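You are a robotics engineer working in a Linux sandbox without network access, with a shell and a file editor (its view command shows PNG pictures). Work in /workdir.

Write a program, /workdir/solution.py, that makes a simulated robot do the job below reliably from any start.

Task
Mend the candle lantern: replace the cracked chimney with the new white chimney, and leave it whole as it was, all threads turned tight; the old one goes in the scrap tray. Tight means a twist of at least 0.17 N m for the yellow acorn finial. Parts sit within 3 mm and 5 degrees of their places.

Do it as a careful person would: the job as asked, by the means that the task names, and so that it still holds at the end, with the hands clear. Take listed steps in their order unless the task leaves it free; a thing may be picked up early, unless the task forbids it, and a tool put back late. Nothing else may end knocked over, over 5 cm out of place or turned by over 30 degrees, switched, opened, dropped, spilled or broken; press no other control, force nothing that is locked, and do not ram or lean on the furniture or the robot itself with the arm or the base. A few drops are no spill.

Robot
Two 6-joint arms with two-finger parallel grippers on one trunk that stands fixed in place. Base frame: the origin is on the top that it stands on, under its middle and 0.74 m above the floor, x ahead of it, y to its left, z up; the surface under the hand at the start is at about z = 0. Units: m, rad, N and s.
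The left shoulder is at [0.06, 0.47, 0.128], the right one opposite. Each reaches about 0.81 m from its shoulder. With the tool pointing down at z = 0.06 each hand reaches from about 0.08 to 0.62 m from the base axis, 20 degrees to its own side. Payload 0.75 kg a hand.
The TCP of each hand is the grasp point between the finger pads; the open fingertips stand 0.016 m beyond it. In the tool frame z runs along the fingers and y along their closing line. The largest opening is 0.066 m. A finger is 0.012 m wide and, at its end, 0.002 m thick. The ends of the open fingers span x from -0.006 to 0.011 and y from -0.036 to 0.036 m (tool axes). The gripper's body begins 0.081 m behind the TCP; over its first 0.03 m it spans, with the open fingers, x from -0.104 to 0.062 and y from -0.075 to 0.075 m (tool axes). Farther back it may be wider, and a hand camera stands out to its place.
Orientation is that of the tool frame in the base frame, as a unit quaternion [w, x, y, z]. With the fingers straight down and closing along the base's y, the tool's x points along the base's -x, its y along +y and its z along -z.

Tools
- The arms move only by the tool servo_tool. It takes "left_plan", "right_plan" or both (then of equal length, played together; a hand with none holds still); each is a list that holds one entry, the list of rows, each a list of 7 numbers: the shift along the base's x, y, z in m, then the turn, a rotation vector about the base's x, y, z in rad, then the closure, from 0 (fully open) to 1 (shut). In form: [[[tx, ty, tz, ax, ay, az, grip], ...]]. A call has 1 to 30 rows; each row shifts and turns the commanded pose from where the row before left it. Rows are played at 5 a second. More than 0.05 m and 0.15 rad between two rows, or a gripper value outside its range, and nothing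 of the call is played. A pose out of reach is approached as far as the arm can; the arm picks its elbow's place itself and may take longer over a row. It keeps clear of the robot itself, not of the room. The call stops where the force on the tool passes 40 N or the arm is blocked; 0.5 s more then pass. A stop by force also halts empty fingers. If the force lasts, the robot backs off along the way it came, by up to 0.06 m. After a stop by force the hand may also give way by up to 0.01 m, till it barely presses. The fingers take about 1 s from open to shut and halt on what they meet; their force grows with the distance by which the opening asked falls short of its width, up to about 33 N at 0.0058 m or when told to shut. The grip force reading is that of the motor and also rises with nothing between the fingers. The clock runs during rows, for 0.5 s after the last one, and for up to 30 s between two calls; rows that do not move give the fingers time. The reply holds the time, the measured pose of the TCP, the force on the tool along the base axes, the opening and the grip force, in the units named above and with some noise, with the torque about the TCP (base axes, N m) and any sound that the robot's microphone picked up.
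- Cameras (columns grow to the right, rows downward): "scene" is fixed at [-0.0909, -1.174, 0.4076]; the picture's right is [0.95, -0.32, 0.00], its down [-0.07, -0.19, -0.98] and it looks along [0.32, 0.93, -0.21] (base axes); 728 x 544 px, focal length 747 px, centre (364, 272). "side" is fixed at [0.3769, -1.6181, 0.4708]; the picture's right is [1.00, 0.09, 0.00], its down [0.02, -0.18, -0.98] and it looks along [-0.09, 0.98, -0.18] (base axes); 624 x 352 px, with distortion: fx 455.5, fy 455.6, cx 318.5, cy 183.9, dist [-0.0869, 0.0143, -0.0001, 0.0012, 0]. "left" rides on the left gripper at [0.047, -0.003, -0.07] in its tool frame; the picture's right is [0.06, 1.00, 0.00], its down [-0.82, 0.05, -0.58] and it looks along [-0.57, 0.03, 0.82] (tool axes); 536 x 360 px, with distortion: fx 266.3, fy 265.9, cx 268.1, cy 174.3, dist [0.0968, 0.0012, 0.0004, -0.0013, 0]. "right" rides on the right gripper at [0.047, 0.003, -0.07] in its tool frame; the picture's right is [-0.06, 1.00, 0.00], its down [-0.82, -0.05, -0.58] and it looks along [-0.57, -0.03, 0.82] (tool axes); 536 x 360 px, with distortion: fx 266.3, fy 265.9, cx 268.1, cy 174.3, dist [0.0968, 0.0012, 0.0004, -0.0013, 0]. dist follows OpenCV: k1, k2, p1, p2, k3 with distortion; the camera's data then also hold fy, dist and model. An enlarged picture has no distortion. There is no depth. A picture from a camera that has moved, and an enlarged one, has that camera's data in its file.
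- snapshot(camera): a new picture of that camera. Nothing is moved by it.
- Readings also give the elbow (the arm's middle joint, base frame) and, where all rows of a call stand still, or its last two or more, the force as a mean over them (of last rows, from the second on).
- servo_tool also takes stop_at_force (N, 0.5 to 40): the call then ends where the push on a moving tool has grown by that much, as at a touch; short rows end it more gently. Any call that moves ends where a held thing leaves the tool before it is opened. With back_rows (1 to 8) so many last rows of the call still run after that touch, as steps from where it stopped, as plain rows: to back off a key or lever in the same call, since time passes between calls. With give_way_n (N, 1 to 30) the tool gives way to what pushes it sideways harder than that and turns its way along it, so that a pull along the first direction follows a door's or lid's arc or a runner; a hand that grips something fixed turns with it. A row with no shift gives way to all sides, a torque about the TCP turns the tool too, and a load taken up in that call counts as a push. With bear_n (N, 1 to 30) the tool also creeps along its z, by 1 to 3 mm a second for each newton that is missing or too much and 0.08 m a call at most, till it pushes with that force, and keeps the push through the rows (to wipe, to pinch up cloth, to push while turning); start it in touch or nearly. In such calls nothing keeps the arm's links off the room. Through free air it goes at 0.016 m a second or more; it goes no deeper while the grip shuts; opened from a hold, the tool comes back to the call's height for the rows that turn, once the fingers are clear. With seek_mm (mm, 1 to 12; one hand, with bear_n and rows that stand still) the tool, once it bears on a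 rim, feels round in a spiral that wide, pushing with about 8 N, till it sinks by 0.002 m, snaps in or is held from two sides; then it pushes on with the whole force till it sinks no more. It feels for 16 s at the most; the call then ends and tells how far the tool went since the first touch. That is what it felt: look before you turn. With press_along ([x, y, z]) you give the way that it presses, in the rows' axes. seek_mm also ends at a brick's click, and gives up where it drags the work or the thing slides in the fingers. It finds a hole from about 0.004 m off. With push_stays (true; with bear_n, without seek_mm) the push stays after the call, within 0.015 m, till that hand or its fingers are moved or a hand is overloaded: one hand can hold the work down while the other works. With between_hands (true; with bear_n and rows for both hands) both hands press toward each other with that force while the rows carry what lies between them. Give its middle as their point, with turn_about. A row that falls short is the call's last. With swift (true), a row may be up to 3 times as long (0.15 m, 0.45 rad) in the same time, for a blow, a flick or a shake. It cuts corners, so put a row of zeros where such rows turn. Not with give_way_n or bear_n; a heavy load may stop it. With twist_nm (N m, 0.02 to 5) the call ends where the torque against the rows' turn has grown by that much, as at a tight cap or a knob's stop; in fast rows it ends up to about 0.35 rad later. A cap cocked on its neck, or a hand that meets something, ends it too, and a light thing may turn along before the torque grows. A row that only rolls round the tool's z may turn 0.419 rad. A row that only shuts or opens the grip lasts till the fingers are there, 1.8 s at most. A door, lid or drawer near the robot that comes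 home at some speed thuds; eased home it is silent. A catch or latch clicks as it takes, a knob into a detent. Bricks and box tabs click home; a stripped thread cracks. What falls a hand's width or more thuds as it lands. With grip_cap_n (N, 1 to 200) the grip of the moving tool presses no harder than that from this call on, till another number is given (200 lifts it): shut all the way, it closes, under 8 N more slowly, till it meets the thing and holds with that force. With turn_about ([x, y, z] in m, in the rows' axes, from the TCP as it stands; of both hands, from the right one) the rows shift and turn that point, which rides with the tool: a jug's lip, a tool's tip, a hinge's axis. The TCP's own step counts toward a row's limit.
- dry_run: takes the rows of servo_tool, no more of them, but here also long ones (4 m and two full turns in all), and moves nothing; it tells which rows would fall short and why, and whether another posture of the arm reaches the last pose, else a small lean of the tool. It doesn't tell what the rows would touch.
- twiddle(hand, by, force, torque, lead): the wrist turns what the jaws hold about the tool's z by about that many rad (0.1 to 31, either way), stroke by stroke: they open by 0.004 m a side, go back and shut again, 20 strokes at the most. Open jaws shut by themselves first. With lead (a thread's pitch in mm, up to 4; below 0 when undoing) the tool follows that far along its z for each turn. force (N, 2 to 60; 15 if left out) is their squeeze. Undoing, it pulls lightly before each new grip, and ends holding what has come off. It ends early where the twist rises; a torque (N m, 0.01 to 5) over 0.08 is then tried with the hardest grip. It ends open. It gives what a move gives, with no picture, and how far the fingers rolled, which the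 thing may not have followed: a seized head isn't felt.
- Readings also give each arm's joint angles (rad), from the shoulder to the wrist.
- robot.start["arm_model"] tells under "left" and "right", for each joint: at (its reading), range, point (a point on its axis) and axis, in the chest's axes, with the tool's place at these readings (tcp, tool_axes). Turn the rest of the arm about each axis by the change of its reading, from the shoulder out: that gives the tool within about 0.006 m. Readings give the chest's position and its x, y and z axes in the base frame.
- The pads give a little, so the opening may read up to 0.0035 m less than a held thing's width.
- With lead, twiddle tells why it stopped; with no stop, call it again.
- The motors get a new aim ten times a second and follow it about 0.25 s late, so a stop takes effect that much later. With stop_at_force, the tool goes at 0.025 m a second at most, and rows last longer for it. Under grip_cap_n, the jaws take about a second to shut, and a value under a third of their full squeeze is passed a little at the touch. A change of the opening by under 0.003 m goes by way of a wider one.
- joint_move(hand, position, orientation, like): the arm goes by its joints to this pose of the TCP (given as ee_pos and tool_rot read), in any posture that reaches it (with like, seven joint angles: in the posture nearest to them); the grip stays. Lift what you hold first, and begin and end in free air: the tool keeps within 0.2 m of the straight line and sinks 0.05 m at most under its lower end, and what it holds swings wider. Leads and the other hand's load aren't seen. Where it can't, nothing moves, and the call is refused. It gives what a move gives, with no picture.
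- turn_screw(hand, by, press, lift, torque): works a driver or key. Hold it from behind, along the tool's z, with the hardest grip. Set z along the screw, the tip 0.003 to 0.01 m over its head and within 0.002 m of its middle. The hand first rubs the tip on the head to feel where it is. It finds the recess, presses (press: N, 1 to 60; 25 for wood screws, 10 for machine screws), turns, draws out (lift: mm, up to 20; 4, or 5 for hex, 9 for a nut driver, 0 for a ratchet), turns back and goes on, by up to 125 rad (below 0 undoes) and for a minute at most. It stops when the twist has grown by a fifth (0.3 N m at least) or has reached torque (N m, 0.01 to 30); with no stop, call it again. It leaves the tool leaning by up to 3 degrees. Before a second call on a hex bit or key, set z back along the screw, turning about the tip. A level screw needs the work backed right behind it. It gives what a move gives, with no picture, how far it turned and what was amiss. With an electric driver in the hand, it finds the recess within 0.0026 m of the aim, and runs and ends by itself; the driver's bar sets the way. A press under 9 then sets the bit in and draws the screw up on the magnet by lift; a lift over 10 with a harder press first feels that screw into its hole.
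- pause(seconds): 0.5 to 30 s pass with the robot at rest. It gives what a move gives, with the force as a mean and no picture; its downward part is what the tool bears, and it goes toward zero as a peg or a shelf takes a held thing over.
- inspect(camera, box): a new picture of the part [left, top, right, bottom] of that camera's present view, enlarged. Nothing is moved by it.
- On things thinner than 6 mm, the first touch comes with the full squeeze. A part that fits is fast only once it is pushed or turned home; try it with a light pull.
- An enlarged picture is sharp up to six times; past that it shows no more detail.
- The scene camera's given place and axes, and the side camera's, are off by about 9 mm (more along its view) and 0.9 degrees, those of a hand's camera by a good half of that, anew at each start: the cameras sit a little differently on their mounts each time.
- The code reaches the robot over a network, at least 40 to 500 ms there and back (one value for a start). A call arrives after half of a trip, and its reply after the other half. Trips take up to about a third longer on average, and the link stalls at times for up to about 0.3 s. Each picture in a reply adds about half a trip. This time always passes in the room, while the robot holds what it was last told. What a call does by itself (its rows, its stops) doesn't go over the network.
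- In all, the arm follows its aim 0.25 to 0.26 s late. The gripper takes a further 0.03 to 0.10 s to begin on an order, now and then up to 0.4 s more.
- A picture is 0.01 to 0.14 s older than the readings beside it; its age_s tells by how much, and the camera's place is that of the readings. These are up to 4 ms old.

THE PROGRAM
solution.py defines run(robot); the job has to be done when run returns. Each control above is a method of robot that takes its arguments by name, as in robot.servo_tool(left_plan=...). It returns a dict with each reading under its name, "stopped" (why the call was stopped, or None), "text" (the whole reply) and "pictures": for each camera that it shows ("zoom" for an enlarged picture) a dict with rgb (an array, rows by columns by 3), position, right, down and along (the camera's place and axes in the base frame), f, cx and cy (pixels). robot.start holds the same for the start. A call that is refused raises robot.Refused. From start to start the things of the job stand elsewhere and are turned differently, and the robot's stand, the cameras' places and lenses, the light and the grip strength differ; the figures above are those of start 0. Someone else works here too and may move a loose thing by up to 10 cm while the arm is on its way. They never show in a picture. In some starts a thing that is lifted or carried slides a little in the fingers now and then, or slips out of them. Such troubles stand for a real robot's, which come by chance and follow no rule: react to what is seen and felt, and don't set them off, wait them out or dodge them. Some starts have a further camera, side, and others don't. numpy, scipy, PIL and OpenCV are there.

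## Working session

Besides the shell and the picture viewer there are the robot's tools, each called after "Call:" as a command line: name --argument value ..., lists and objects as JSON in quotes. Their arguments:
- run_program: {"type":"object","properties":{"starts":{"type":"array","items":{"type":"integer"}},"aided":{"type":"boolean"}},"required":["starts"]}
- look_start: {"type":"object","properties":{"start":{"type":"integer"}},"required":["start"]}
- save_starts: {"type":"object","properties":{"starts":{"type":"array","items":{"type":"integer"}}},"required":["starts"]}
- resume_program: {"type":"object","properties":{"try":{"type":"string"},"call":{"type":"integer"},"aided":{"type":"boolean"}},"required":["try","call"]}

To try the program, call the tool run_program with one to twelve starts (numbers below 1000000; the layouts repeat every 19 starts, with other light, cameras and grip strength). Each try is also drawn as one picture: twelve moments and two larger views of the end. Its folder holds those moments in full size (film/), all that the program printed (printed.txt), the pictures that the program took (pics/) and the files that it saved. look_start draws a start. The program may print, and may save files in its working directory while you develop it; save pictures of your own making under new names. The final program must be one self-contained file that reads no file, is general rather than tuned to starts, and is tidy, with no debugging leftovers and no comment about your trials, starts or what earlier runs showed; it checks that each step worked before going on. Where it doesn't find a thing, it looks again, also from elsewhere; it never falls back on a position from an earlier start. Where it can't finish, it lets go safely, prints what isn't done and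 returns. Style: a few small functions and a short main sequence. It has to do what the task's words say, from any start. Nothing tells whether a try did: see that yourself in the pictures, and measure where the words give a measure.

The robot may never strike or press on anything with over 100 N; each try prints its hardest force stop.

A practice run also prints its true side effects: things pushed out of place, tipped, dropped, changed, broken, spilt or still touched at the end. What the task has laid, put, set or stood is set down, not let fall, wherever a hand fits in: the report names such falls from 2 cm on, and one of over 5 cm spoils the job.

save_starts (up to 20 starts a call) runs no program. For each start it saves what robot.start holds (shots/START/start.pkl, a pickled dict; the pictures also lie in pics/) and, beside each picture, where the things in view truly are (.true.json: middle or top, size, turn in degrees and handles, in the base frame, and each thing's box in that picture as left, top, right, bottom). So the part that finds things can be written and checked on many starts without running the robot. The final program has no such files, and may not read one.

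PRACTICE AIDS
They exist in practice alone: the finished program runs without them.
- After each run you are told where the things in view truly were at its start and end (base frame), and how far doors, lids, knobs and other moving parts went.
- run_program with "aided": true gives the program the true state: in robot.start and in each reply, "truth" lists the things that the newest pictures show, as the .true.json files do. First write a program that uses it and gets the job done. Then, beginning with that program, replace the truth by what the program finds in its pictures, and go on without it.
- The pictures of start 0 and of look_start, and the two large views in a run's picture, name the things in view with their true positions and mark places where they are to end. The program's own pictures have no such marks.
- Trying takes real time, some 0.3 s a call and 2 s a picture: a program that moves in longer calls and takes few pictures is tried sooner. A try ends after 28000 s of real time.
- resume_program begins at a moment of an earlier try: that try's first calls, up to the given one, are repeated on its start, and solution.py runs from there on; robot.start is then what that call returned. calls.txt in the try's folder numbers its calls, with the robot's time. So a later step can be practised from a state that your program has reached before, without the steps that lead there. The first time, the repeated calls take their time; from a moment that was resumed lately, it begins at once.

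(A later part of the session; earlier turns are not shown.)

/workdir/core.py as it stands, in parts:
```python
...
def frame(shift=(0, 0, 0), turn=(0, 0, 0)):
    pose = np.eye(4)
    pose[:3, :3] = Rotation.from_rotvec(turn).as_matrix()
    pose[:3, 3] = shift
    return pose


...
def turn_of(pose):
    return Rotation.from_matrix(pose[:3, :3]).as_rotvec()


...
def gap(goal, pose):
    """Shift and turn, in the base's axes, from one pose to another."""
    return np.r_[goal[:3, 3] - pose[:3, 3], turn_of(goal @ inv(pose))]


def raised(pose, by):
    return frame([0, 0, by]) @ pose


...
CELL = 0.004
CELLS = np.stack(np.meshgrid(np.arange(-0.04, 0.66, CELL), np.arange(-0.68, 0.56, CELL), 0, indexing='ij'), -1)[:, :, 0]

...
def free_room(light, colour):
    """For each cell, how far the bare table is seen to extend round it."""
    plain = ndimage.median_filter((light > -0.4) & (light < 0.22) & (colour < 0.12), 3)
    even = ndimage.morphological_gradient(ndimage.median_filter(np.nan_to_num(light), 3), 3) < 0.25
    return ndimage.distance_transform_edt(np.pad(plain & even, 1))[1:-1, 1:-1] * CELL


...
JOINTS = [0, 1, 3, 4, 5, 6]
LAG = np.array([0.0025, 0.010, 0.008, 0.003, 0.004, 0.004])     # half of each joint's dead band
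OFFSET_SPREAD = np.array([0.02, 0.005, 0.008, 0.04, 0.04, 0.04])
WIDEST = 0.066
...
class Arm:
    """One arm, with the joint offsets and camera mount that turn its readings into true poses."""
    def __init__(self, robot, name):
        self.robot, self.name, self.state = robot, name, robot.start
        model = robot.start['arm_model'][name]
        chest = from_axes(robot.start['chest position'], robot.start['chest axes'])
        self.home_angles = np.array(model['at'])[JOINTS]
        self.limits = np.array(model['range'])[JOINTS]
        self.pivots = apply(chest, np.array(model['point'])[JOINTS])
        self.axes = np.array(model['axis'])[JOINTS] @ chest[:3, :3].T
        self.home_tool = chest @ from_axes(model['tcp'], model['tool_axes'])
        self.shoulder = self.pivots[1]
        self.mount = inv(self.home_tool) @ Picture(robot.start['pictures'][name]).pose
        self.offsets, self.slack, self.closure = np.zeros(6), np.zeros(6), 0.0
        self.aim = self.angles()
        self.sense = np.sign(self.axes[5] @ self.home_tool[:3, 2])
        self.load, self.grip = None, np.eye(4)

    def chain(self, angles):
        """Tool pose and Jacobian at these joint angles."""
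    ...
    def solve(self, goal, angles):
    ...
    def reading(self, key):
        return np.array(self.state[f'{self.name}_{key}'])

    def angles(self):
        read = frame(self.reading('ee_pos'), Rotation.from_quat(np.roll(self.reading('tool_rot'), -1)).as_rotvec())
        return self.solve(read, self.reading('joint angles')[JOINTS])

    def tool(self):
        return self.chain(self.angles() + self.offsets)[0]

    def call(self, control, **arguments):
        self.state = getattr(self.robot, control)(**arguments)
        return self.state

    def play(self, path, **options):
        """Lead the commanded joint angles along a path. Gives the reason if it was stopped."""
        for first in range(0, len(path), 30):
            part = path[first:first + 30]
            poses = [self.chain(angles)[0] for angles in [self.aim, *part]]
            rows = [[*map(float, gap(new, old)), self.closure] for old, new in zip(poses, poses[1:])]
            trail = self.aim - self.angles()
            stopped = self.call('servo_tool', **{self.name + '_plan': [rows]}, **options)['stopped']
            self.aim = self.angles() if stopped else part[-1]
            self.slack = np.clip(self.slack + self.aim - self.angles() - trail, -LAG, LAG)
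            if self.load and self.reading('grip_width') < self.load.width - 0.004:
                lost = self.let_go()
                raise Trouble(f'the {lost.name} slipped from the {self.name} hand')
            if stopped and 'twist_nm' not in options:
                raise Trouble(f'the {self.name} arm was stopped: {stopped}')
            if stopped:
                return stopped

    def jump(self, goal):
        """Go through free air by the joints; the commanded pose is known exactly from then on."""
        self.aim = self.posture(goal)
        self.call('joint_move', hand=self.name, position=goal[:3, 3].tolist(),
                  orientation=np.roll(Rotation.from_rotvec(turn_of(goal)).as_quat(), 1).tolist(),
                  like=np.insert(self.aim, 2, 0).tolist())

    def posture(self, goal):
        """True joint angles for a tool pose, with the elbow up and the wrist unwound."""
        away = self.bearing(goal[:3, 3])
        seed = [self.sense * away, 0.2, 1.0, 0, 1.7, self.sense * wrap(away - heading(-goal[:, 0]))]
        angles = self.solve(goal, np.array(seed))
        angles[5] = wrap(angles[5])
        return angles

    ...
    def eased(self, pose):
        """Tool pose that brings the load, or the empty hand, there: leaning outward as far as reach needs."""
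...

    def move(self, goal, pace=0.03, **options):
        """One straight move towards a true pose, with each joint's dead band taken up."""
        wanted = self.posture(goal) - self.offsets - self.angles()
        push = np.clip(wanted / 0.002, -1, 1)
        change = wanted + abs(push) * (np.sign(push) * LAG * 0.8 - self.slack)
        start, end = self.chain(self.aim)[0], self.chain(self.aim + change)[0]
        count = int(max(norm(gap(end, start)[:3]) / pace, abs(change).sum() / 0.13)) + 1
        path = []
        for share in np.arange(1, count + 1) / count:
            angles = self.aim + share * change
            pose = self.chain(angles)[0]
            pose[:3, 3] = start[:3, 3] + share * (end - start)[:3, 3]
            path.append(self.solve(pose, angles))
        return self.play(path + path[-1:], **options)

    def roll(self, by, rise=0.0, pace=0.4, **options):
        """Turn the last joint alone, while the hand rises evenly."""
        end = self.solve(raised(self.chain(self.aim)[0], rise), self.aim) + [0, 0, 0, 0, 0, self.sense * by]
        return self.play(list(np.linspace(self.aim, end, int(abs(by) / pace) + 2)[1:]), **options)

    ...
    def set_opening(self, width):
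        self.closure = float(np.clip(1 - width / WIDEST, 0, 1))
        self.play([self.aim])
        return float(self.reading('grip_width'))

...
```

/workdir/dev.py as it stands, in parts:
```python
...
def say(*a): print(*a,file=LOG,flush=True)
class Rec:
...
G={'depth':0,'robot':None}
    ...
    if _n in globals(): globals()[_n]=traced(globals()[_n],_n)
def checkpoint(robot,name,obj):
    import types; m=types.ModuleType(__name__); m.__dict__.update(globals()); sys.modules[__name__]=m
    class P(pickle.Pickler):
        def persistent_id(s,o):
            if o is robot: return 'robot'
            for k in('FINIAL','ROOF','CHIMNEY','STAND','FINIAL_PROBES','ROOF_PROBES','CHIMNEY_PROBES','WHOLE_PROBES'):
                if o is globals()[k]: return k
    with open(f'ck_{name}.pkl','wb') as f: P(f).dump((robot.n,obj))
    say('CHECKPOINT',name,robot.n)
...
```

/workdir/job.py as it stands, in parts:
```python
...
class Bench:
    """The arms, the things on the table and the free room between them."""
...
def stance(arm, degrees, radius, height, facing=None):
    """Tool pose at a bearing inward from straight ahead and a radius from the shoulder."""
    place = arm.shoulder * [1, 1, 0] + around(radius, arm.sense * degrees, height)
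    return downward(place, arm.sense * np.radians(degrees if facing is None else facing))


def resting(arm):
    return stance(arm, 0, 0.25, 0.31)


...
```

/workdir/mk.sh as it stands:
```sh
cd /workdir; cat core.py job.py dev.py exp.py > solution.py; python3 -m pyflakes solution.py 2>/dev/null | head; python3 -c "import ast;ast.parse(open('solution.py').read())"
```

View /workdir/v/a.png

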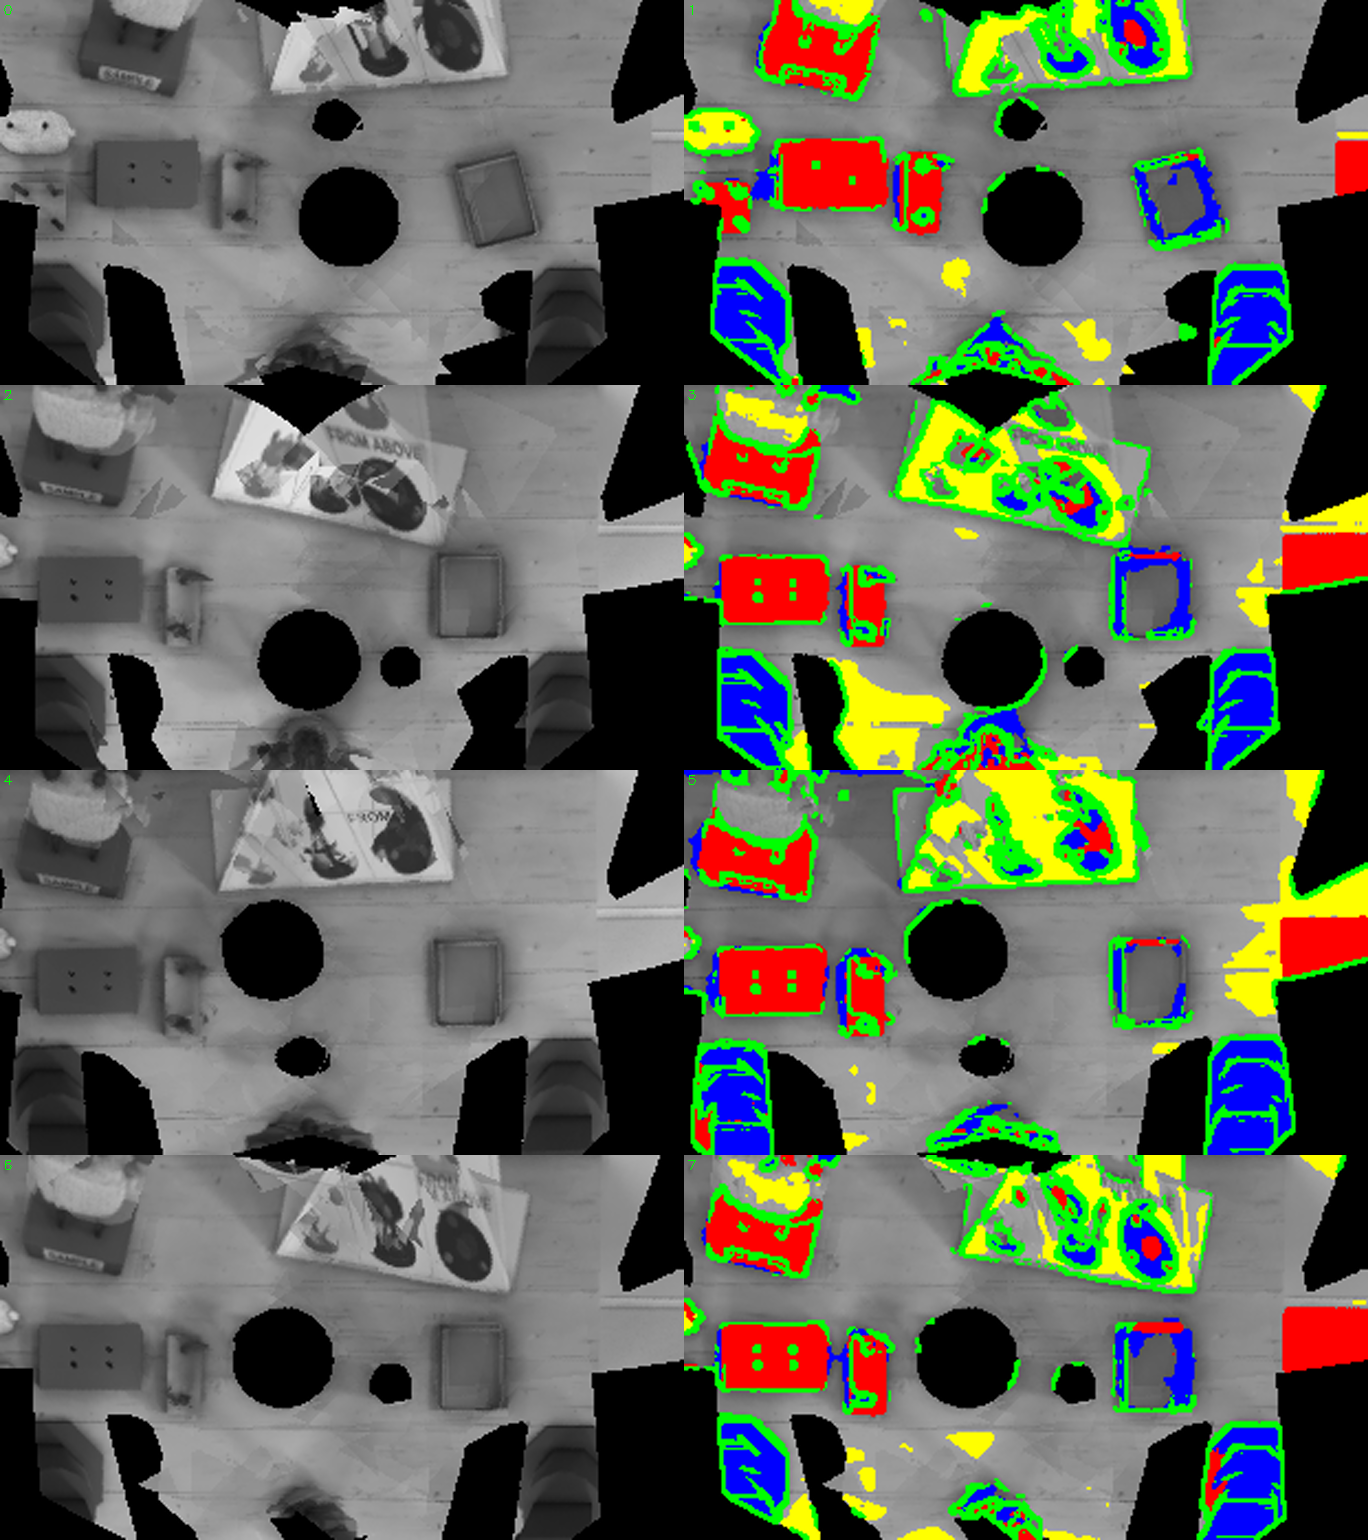

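```bash
cd /workdir; python3 - <<'E'
s=open('core.py').read()
s=s.replace("np.arange(-0.68, 0.56, CELL)","np.arange(-0.58, 0.58, CELL)").replace("(light < 0.22)","(light < 0.42)")
s=s.replace("LAG = np.array([0.0025, 0.010, 0.008, 0.003, 0.004, 0.004])     # half of each joint's dead band\n","")
s=s.replace("self.offsets, self.slack, self.closure = np.zeros(6), np.zeros(6), 0.0","self.offsets, self.lag, self.slack, self.closure = np.zeros(6), np.zeros(6), np.zeros(6), 0.0")
a=s.index("    def angles(self):"); b=s.index("    def tool(self):")
s=s[:a]+'''    def angles(self):
        """The joint readings, refined by the finer reading of the tool's place."""
        coarse = self.reading('joint angles')[JOINTS]
        pose, jacobian = self.chain(coarse)
        slopes = jacobian[:3]
        return coarse + slopes.T @ np.linalg.solve(slopes @ slopes.T + 0.002 * np.eye(3),
                                                   self.reading('ee_pos') - pose[:3, 3])

'''+s[b:]
a=s.index("            trail = self.aim - self.angles()\n"); b=s.index("            if self.load and self.reading")
s=s[:a]+'''            before, trail, dragged = self.angles(), self.aim - self.angles(), self.slack
            for step in np.diff([self.aim, *part], axis=0):
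                dragged = np.clip(dragged + step, -self.lag, self.lag)
            stopped = self.call('servo_tool', **{self.name + '_plan': [rows]}, **options)['stopped']
            self.aim = self.angles() if stopped else part[-1]
            stuck = np.clip(self.slack + self.aim - self.angles() - trail, -self.lag, self.lag)
            self.slack = np.where(abs(self.angles() - before) > 0.003, dragged, stuck)
'''+s[b:]
a=s.index("    def move(self, goal"); b=s.index("    def roll(self")
s=s[:a]+'''    def move(self, goal, pace=0.03):
        """One straight move towards a true pose, with each joint's dead band taken up first."""
        wanted = self.posture(goal) - self.offsets - self.angles()
        push = np.clip(wanted / 0.002, -1, 1)
        taut = self.aim + abs(push) * (np.sign(push) * self.lag * 0.9 - self.slack)
        start, end = self.chain(taut)[0][:3, 3], self.chain(taut + wanted)[0][:3, 3]
        count = int(max(norm(end - start) / pace, abs(wanted).sum() / 0.13)) + 1
        path = list(np.linspace(taut, taut + wanted, count + 1))
        if norm(end - start) > 0.06:
            path = [self.solve(frame(place, turn_of(self.chain(angles)[0])), angles)
                    for place, angles in zip(np.linspace(start, end, count + 1), path)]
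        self.play(path + path[-1:])

    def find_lag(self):
        """Half of each joint's dead band, from how it trails its command to and fro."""
        trails = []
        for way in (1, -1):
            self.play([self.aim + way * step * np.array([1, -1, 1, 1, -1, 1]) for step in (0.02, 0.04, 0.05, 0.05)])
            trails.append(self.aim - self.angles())
        self.lag, self.slack = abs(trails[0] - trails[1]) / 2, (trails[1] - trails[0]) / 2

'''+s[b:]
open('core.py','w').write(s)
s=open('dev.py').read()
s=s.replace("def checkpoint(","""_play=Arm.play
def play(self,path,**k):
    try: return _play(self,path,**k)
    finally:
        if G.get('trail'):
            tau=self.chain(self.angles())[1].T@np.r_[self.reading('contact_force'),self.reading('wrist_torque')]
            say('           trail',((self.aim-self.angles())*1e3).round(1),'slack',(self.slack*1e3).round(0),'tau',tau.round(2))
Arm.play=play
_settle=Arm.settle
def settle(self,goal,*a,**k):
    n=G['robot'].n; r=_settle(self,goal,*a,**k); say('      settle',r,G['robot'].n-n,(gap(goal,self.tool())*1e3).round(1)); return r
Arm.settle=settle
def checkpoint(""")
open('dev.py','w').write(s)
E
cat > exp.py <<'E'
def run(robot):
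    robot=G['robot']=Rec(robot); b=Bench(robot); rng=np.random.default_rng(0)
    try:
        for a in b.arms: a.jump(resting(a))
        a=b.arms[0]
        for r,z in((.25,.31),(.46,.27),(.52,.26)):
            a.move(a.eased(stance(a,20,r,z))); a.find_lag(); say('LAG left',r,(a.lag*1e3).round(1))
        a=b.arms[1]
        for r,z in((.25,.31),(.46,.27),(.52,.26),(.46,.27)):
            a.move(a.eased(stance(a,0,r,z))); a.find_lag(); say('LAG right',r,(a.lag*1e3).round(1))
        for r,z in((.53,.19),(.42,.19),(.45,.05)):
            P=stance(a,-5,r,z); a.move(a.eased(raised(P,.03)))
            for k in range(5): a.settle(frame(rng.normal(0,.002,3))@P,.0008)
        G['trail']=1; a.set_opening(0)
        for r in(.5,.38):
            a.move(stance(a,-5,r,.05)); a.settle(stance(a,-5,r,.03))
            for k in range(7): a.move(raised(a.tool(),-.004))
            say('PRESS')
            for k in range(4): a.play([a.aim-a.chain(a.aim)[1][2]*2/75]*3)
            a.move(stance(a,-5,r,.08))
    except Exception: say(traceback.format_exc())
E
sh mk.sh
```

```text
(no output)
```

Call:
run_program --starts '[1,15,8]' --aided true

```text
start 1: the program ran to its end; ended at 44 s after 26 calls; force stops 1, the hardest at 40 N; side effects: none; picture: runs/018_start1/film.png
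truly, at the start (base frame, m): black candle lantern middle [0.337, 0.063, 0.084], turned -99.0 degrees; white chimney middle [0.144, 0.006, 0.062], turned 163.0 degrees; round lantern roof middle [0.337, 0.063, 0.189], turned -99.0 degrees; yellow acorn finial middle [0.398, 0.053, 0.175], turned -99.0 degrees; yellow acorn finial middle [0.315, 0.121, 0.175], turned -99.0 degrees; yellow acorn finial middle [0.297, 0.015, 0.175], turned -99.0 degrees; cracked chimney middle [0.337, 0.063, 0.086], turned -99.0 degrees; scrap tray top [0.275, -0.29, 0.004], turned -90.0 degrees; wooden crow middle [0.3, 0.224, 0.041], turned -90.0 degrees; black sheep head middle [0.21, 0.242, 0.041], turned -90.0 degrees; leaflet middle [0.555, -0.051, 0.133], turned -87.0 degrees; scrap tray middle [0.275, -0.29, 0.015], turned -90.0 degrees; red drilled plinth middle [0.285, 0.4, 0.02], turned -90.0 degrees
truly, at the end (base frame, m): black candle lantern middle [0.337, 0.063, 0.084], turned -99.0 degrees; white chimney middle [0.144, 0.006, 0.062], turned 163.0 degrees; round lantern roof middle [0.337, 0.063, 0.189], turned -99.0 degrees; yellow acorn finial middle [0.398, 0.053, 0.175], turned -99.0 degrees; yellow acorn finial middle [0.315, 0.121, 0.175], turned -99.0 degrees; yellow acorn finial middle [0.297, 0.015, 0.175], turned -99.0 degrees; cracked chimney middle [0.337, 0.063, 0.086], turned -99.0 degrees; scrap tray top [0.275, -0.29, 0.004], turned -90.0 degrees; finished sample sheep middle [0.515, 0.42, 0.097], turned -102.0 degrees; wooden crow middle [0.3, 0.224, 0.041], turned -90.0 degrees; red drilled plinth middle [0.285, 0.4, 0.02], turned -90.0 degrees; leaflet middle [0.555, -0.051, 0.133], turned -87.0 degrees; black sheep head middle [0.21, 0.242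, 0.041], turned -90.0 degrees; woolly sheep body middle [0.355, 0.595, 0.03], turned -90.0 degrees; scrap tray middle [0.275, -0.29, 0.015], turned -90.0 degrees

start 15: the program ran to its end; ended at 48 s after 30 calls; force stops 1, the hardest at 40 N; side effects: none; picture: runs/018_start15/film.png
truly, at the start (base frame, m): black candle lantern middle [0.155, 0.0, 0.084], turned -88.0 degrees; white chimney middle [0.143, -0.165, 0.062], turned -74.0 degrees; round lantern roof middle [0.155, 0.0, 0.189], turned -88.0 degrees; yellow acorn finial middle [0.217, 0.002, 0.175], turned -88.0 degrees; yellow acorn finial middle [0.123, 0.052, 0.175], turned -88.0 degrees; yellow acorn finial middle [0.126, -0.055, 0.175], turned -88.0 degrees; cracked chimney middle [0.155, 0.0, 0.086], turned -88.0 degrees; scrap tray top [0.275, -0.29, 0.004], turned -90.0 degrees; finished sample sheep middle [0.515, 0.42, 0.097], turned -102.0 degrees; woolly sheep body middle [0.355, 0.595, 0.03], turned -90.0 degrees; black dowel leg middle [0.251, 0.564, 0.048], turned -90.0 degrees; red drilled plinth middle [0.285, 0.4, 0.02], turned -90.0 degrees; scrap tray middle [0.275, -0.29, 0.015], turned -90.0 degrees; black dowel leg middle [0.251, 0.616, 0.048], turned -90.0 degrees; black dowel leg middle [0.199, 0.564, 0.048], turned -90.0 degrees; leaflet middle [0.512, -0.055, 0.133], turned -103.0 degrees
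truly, at the end (base frame, m): black candle lantern middle [0.155, 0.0, 0.084], turned -88.0 degrees; white chimney middle [0.143, -0.165, 0.062], turned -74.0 degrees; round lantern roof middle [0.155, 0.0, 0.189], turned -88.0 degrees; yellow acorn finial middle [0.217, 0.002, 0.175], turned -88.0 degrees; yellow acorn finial middle [0.123, 0.052, 0.175], turned -88.0 degrees; yellow acorn finial middle [0.126, -0.055, 0.175], turned -88.0 degrees; cracked chimney middle [0.155, 0.0, 0.086], turned -88.0 degrees; scrap tray top [0.275, -0.29, 0.004], turned -90.0 degrees; finished sample sheep middle [0.515, 0.42, 0.097], turned -102.0 degrees; wooden crow middle [0.3, 0.224, 0.041], turned -90.0 degrees; red drilled plinth middle [0.285, 0.4, 0.02], turned -90.0 degrees; leaflet middle [0.512, -0.055, 0.133], turned -103.0 degrees; black sheep head middle [0.21, 0.242, 0.041], turned -90.0 degrees; scrap tray middle [0.275, -0.29, 0.015], turned -90.0 degrees; woolly sheep body middle [0.355, 0.595, 0.03], turned -90.0 degrees

start 8: the program ran to its end; ended at 46 s after 27 calls; force stops 1, the hardest at 40 N; side effects: none; picture: runs/018_start8/film.png
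truly, at the start (base frame, m): black candle lantern middle [0.287, 0.051, 0.084], turned -91.0 degrees; white chimney middle [0.244, -0.145, 0.062], turned 176.0 degrees; round lantern roof middle [0.287, 0.051, 0.189], turned -91.0 degrees; yellow acorn finial middle [0.349, 0.05, 0.175], turned -91.0 degrees; yellow acorn finial middle [0.256, 0.105, 0.175], turned -91.0 degrees; yellow acorn finial middle [0.255, -0.002, 0.175], turned -91.0 degrees; cracked chimney middle [0.287, 0.051, 0.086], turned -91.0 degrees; scrap tray top [0.275, -0.29, 0.004], turned -90.0 degrees; wooden crow middle [0.3, 0.224, 0.041], turned -90.0 degrees; black sheep head middle [0.21, 0.242, 0.041], turned -90.0 degrees; leaflet middle [0.546, -0.166, 0.133], turned -99.0 degrees; scrap tray middle [0.275, -0.29, 0.015], turned -90.0 degrees; red drilled plinth middle [0.285, 0.4, 0.02], turned -90.0 degrees
truly, at the end (base frame, m): black candle lantern middle [0.287, 0.051, 0.084], turned -91.0 degrees; white chimney middle [0.244, -0.145, 0.062], turned 176.0 degrees; round lantern roof middle [0.287, 0.051, 0.189], turned -91.0 degrees; yellow acorn finial middle [0.349, 0.05, 0.175], turned -91.0 degrees; yellow acorn finial middle [0.256, 0.105, 0.175], turned -91.0 degrees; yellow acorn finial middle [0.255, -0.002, 0.175], turned -91.0 degrees; cracked chimney middle [0.287, 0.051, 0.086], turned -91.0 degrees; scrap tray top [0.275, -0.29, 0.004], turned -90.0 degrees; finished sample sheep middle [0.515, 0.42, 0.097], turned -102.0 degrees; wooden crow middle [0.3, 0.224, 0.041], turned -90.0 degrees; red drilled plinth middle [0.285, 0.4, 0.02], turned -90.0 degrees; leaflet middle [0.546, -0.166, 0.133], turned -99.0 degrees; black sheep head middle [0.21, 0.242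, 0.041], turned -90.0 degrees; scrap tray middle [0.275, -0.29, 0.015], turned -90.0 degrees; woolly sheep body middle [0.355, 0.595, 0.03], turned -90.0 degrees
```

```bash
cd /workdir; for n in 1 15 8; do grep -E "LAG|settle|STOP|Error|Trouble" runs/018_start$n/log.txt | cut -c1-110 | awk '/settle/{printf "%s/%s ",$2,$3; next}{print}'; echo; done; grep -B1 trail runs/018_start1/log.txt | grep -v "^--" | paste - - | sed 's/  */ /g' | cut -d' ' -f6-9,14-17,23-60 | head -28
```

```text
LAG left 0.25 [0.1 7.5 6.  5.3 3.3 2. ]
LAG left 0.46 [2.1 9.7 0.7 3.3 1.8 3. ]
LAG left 0.52 [ 1.1 18.1 14.2  2.5  7.8  4. ]
LAG right 0.25 [2.3 9.8 6.3 3.9 1.1 3.5]
LAG right 0.46 [ 1.6 18.3 12.7  2.   5.8  2.5]
LAG right 0.52 [ 0.7 11.1  2.1  2.2  2.1  0.5]
LAG right 0.46 [ 1.8 11.8  5.6  4.4  1.   3. ]
        [26] servo r t=43.9  p [0.5879, -0.5202, 0.2099] q [0.595, 1.827, -0.031] F [5.2, -0.2, 5.3] Tz 0.06 w
k/in "solution.py",/line r=_settle(self,goal,*a,**k);/say(' "solution.py",/line     raise Trouble(f'the {self.name} arm was stopped: {stopped}')
<run_path>.Trouble: the right arm was stopped: stopped in row 3 (right hand): the force on the tool passed its

LAG left 0.25 [1.3 8.9 9.2 4.3 5.6 3. ]
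LAG left 0.46 [ 0.1 14.3  9.6  2.7  6.5  1.5]
LAG left 0.52 [ 0.6 12.9  4.1  6.   1.4  0.5]
LAG right 0.25 [5.8 5.7 7.3 0.7 4.8 3.5]
LAG right 0.46 [ 3.3 14.3 10.   1.4  6.3  2. ]
LAG right 0.52 [ 2.4 16.5  7.   2.5  5.3  3. ]
LAG right 0.46 [ 3.  13.4  6.7  2.2  3.9  1. ]
        [30] servo r t=48.2  p [0.5871, -0.5172, 0.194] q [0.635, 1.812, -0.002] F [5.9, -1.0, 2.0] Tz 0.03 w 
k/in "solution.py",/line r=_settle(self,goal,*a,**k);/say(' "solution.py",/line     raise Trouble(f'the {self.name} arm was stopped: {stopped}')
<run_path>.Trouble: the right arm was stopped: stopped in row 3 (right hand): the force on the tool passed its

LAG left 0.25 [2.6 8.4 9.9 3.1 7.6 3.5]
LAG left 0.46 [ 1.8 17.2 13.   3.9  8.9  3. ]
LAG left 0.52 [ 2.2 21.2 15.7  1.4  9.9  3. ]
LAG right 0.25 [0.2 9.  9.  4.3 4.9 2.5]
LAG right 0.46 [ 4.2 12.6  6.7  2.1  2.5  3. ]
LAG right 0.52 [ 3.8 22.  16.9  0.4 10.   5.5]
LAG right 0.46 [3.2 8.2 2.9 0.9 1.9 1.5]
        [27] servo r t=45.9  p [0.5849, -0.5183, 0.2038] q [0.627, 1.822, -0.012] F [3.1, -1.2, 3.0] Tz 0.09 w
k/in "solution.py",/line r=_settle(self,goal,*a,**k);/say(' "solution.py",/line     raise Trouble(f'the {self.name} arm was stopped: {stopped}')
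<run_path>.Trouble: the right arm was stopped: stopped in row 3 (right hand): the force on the tool passed its
```

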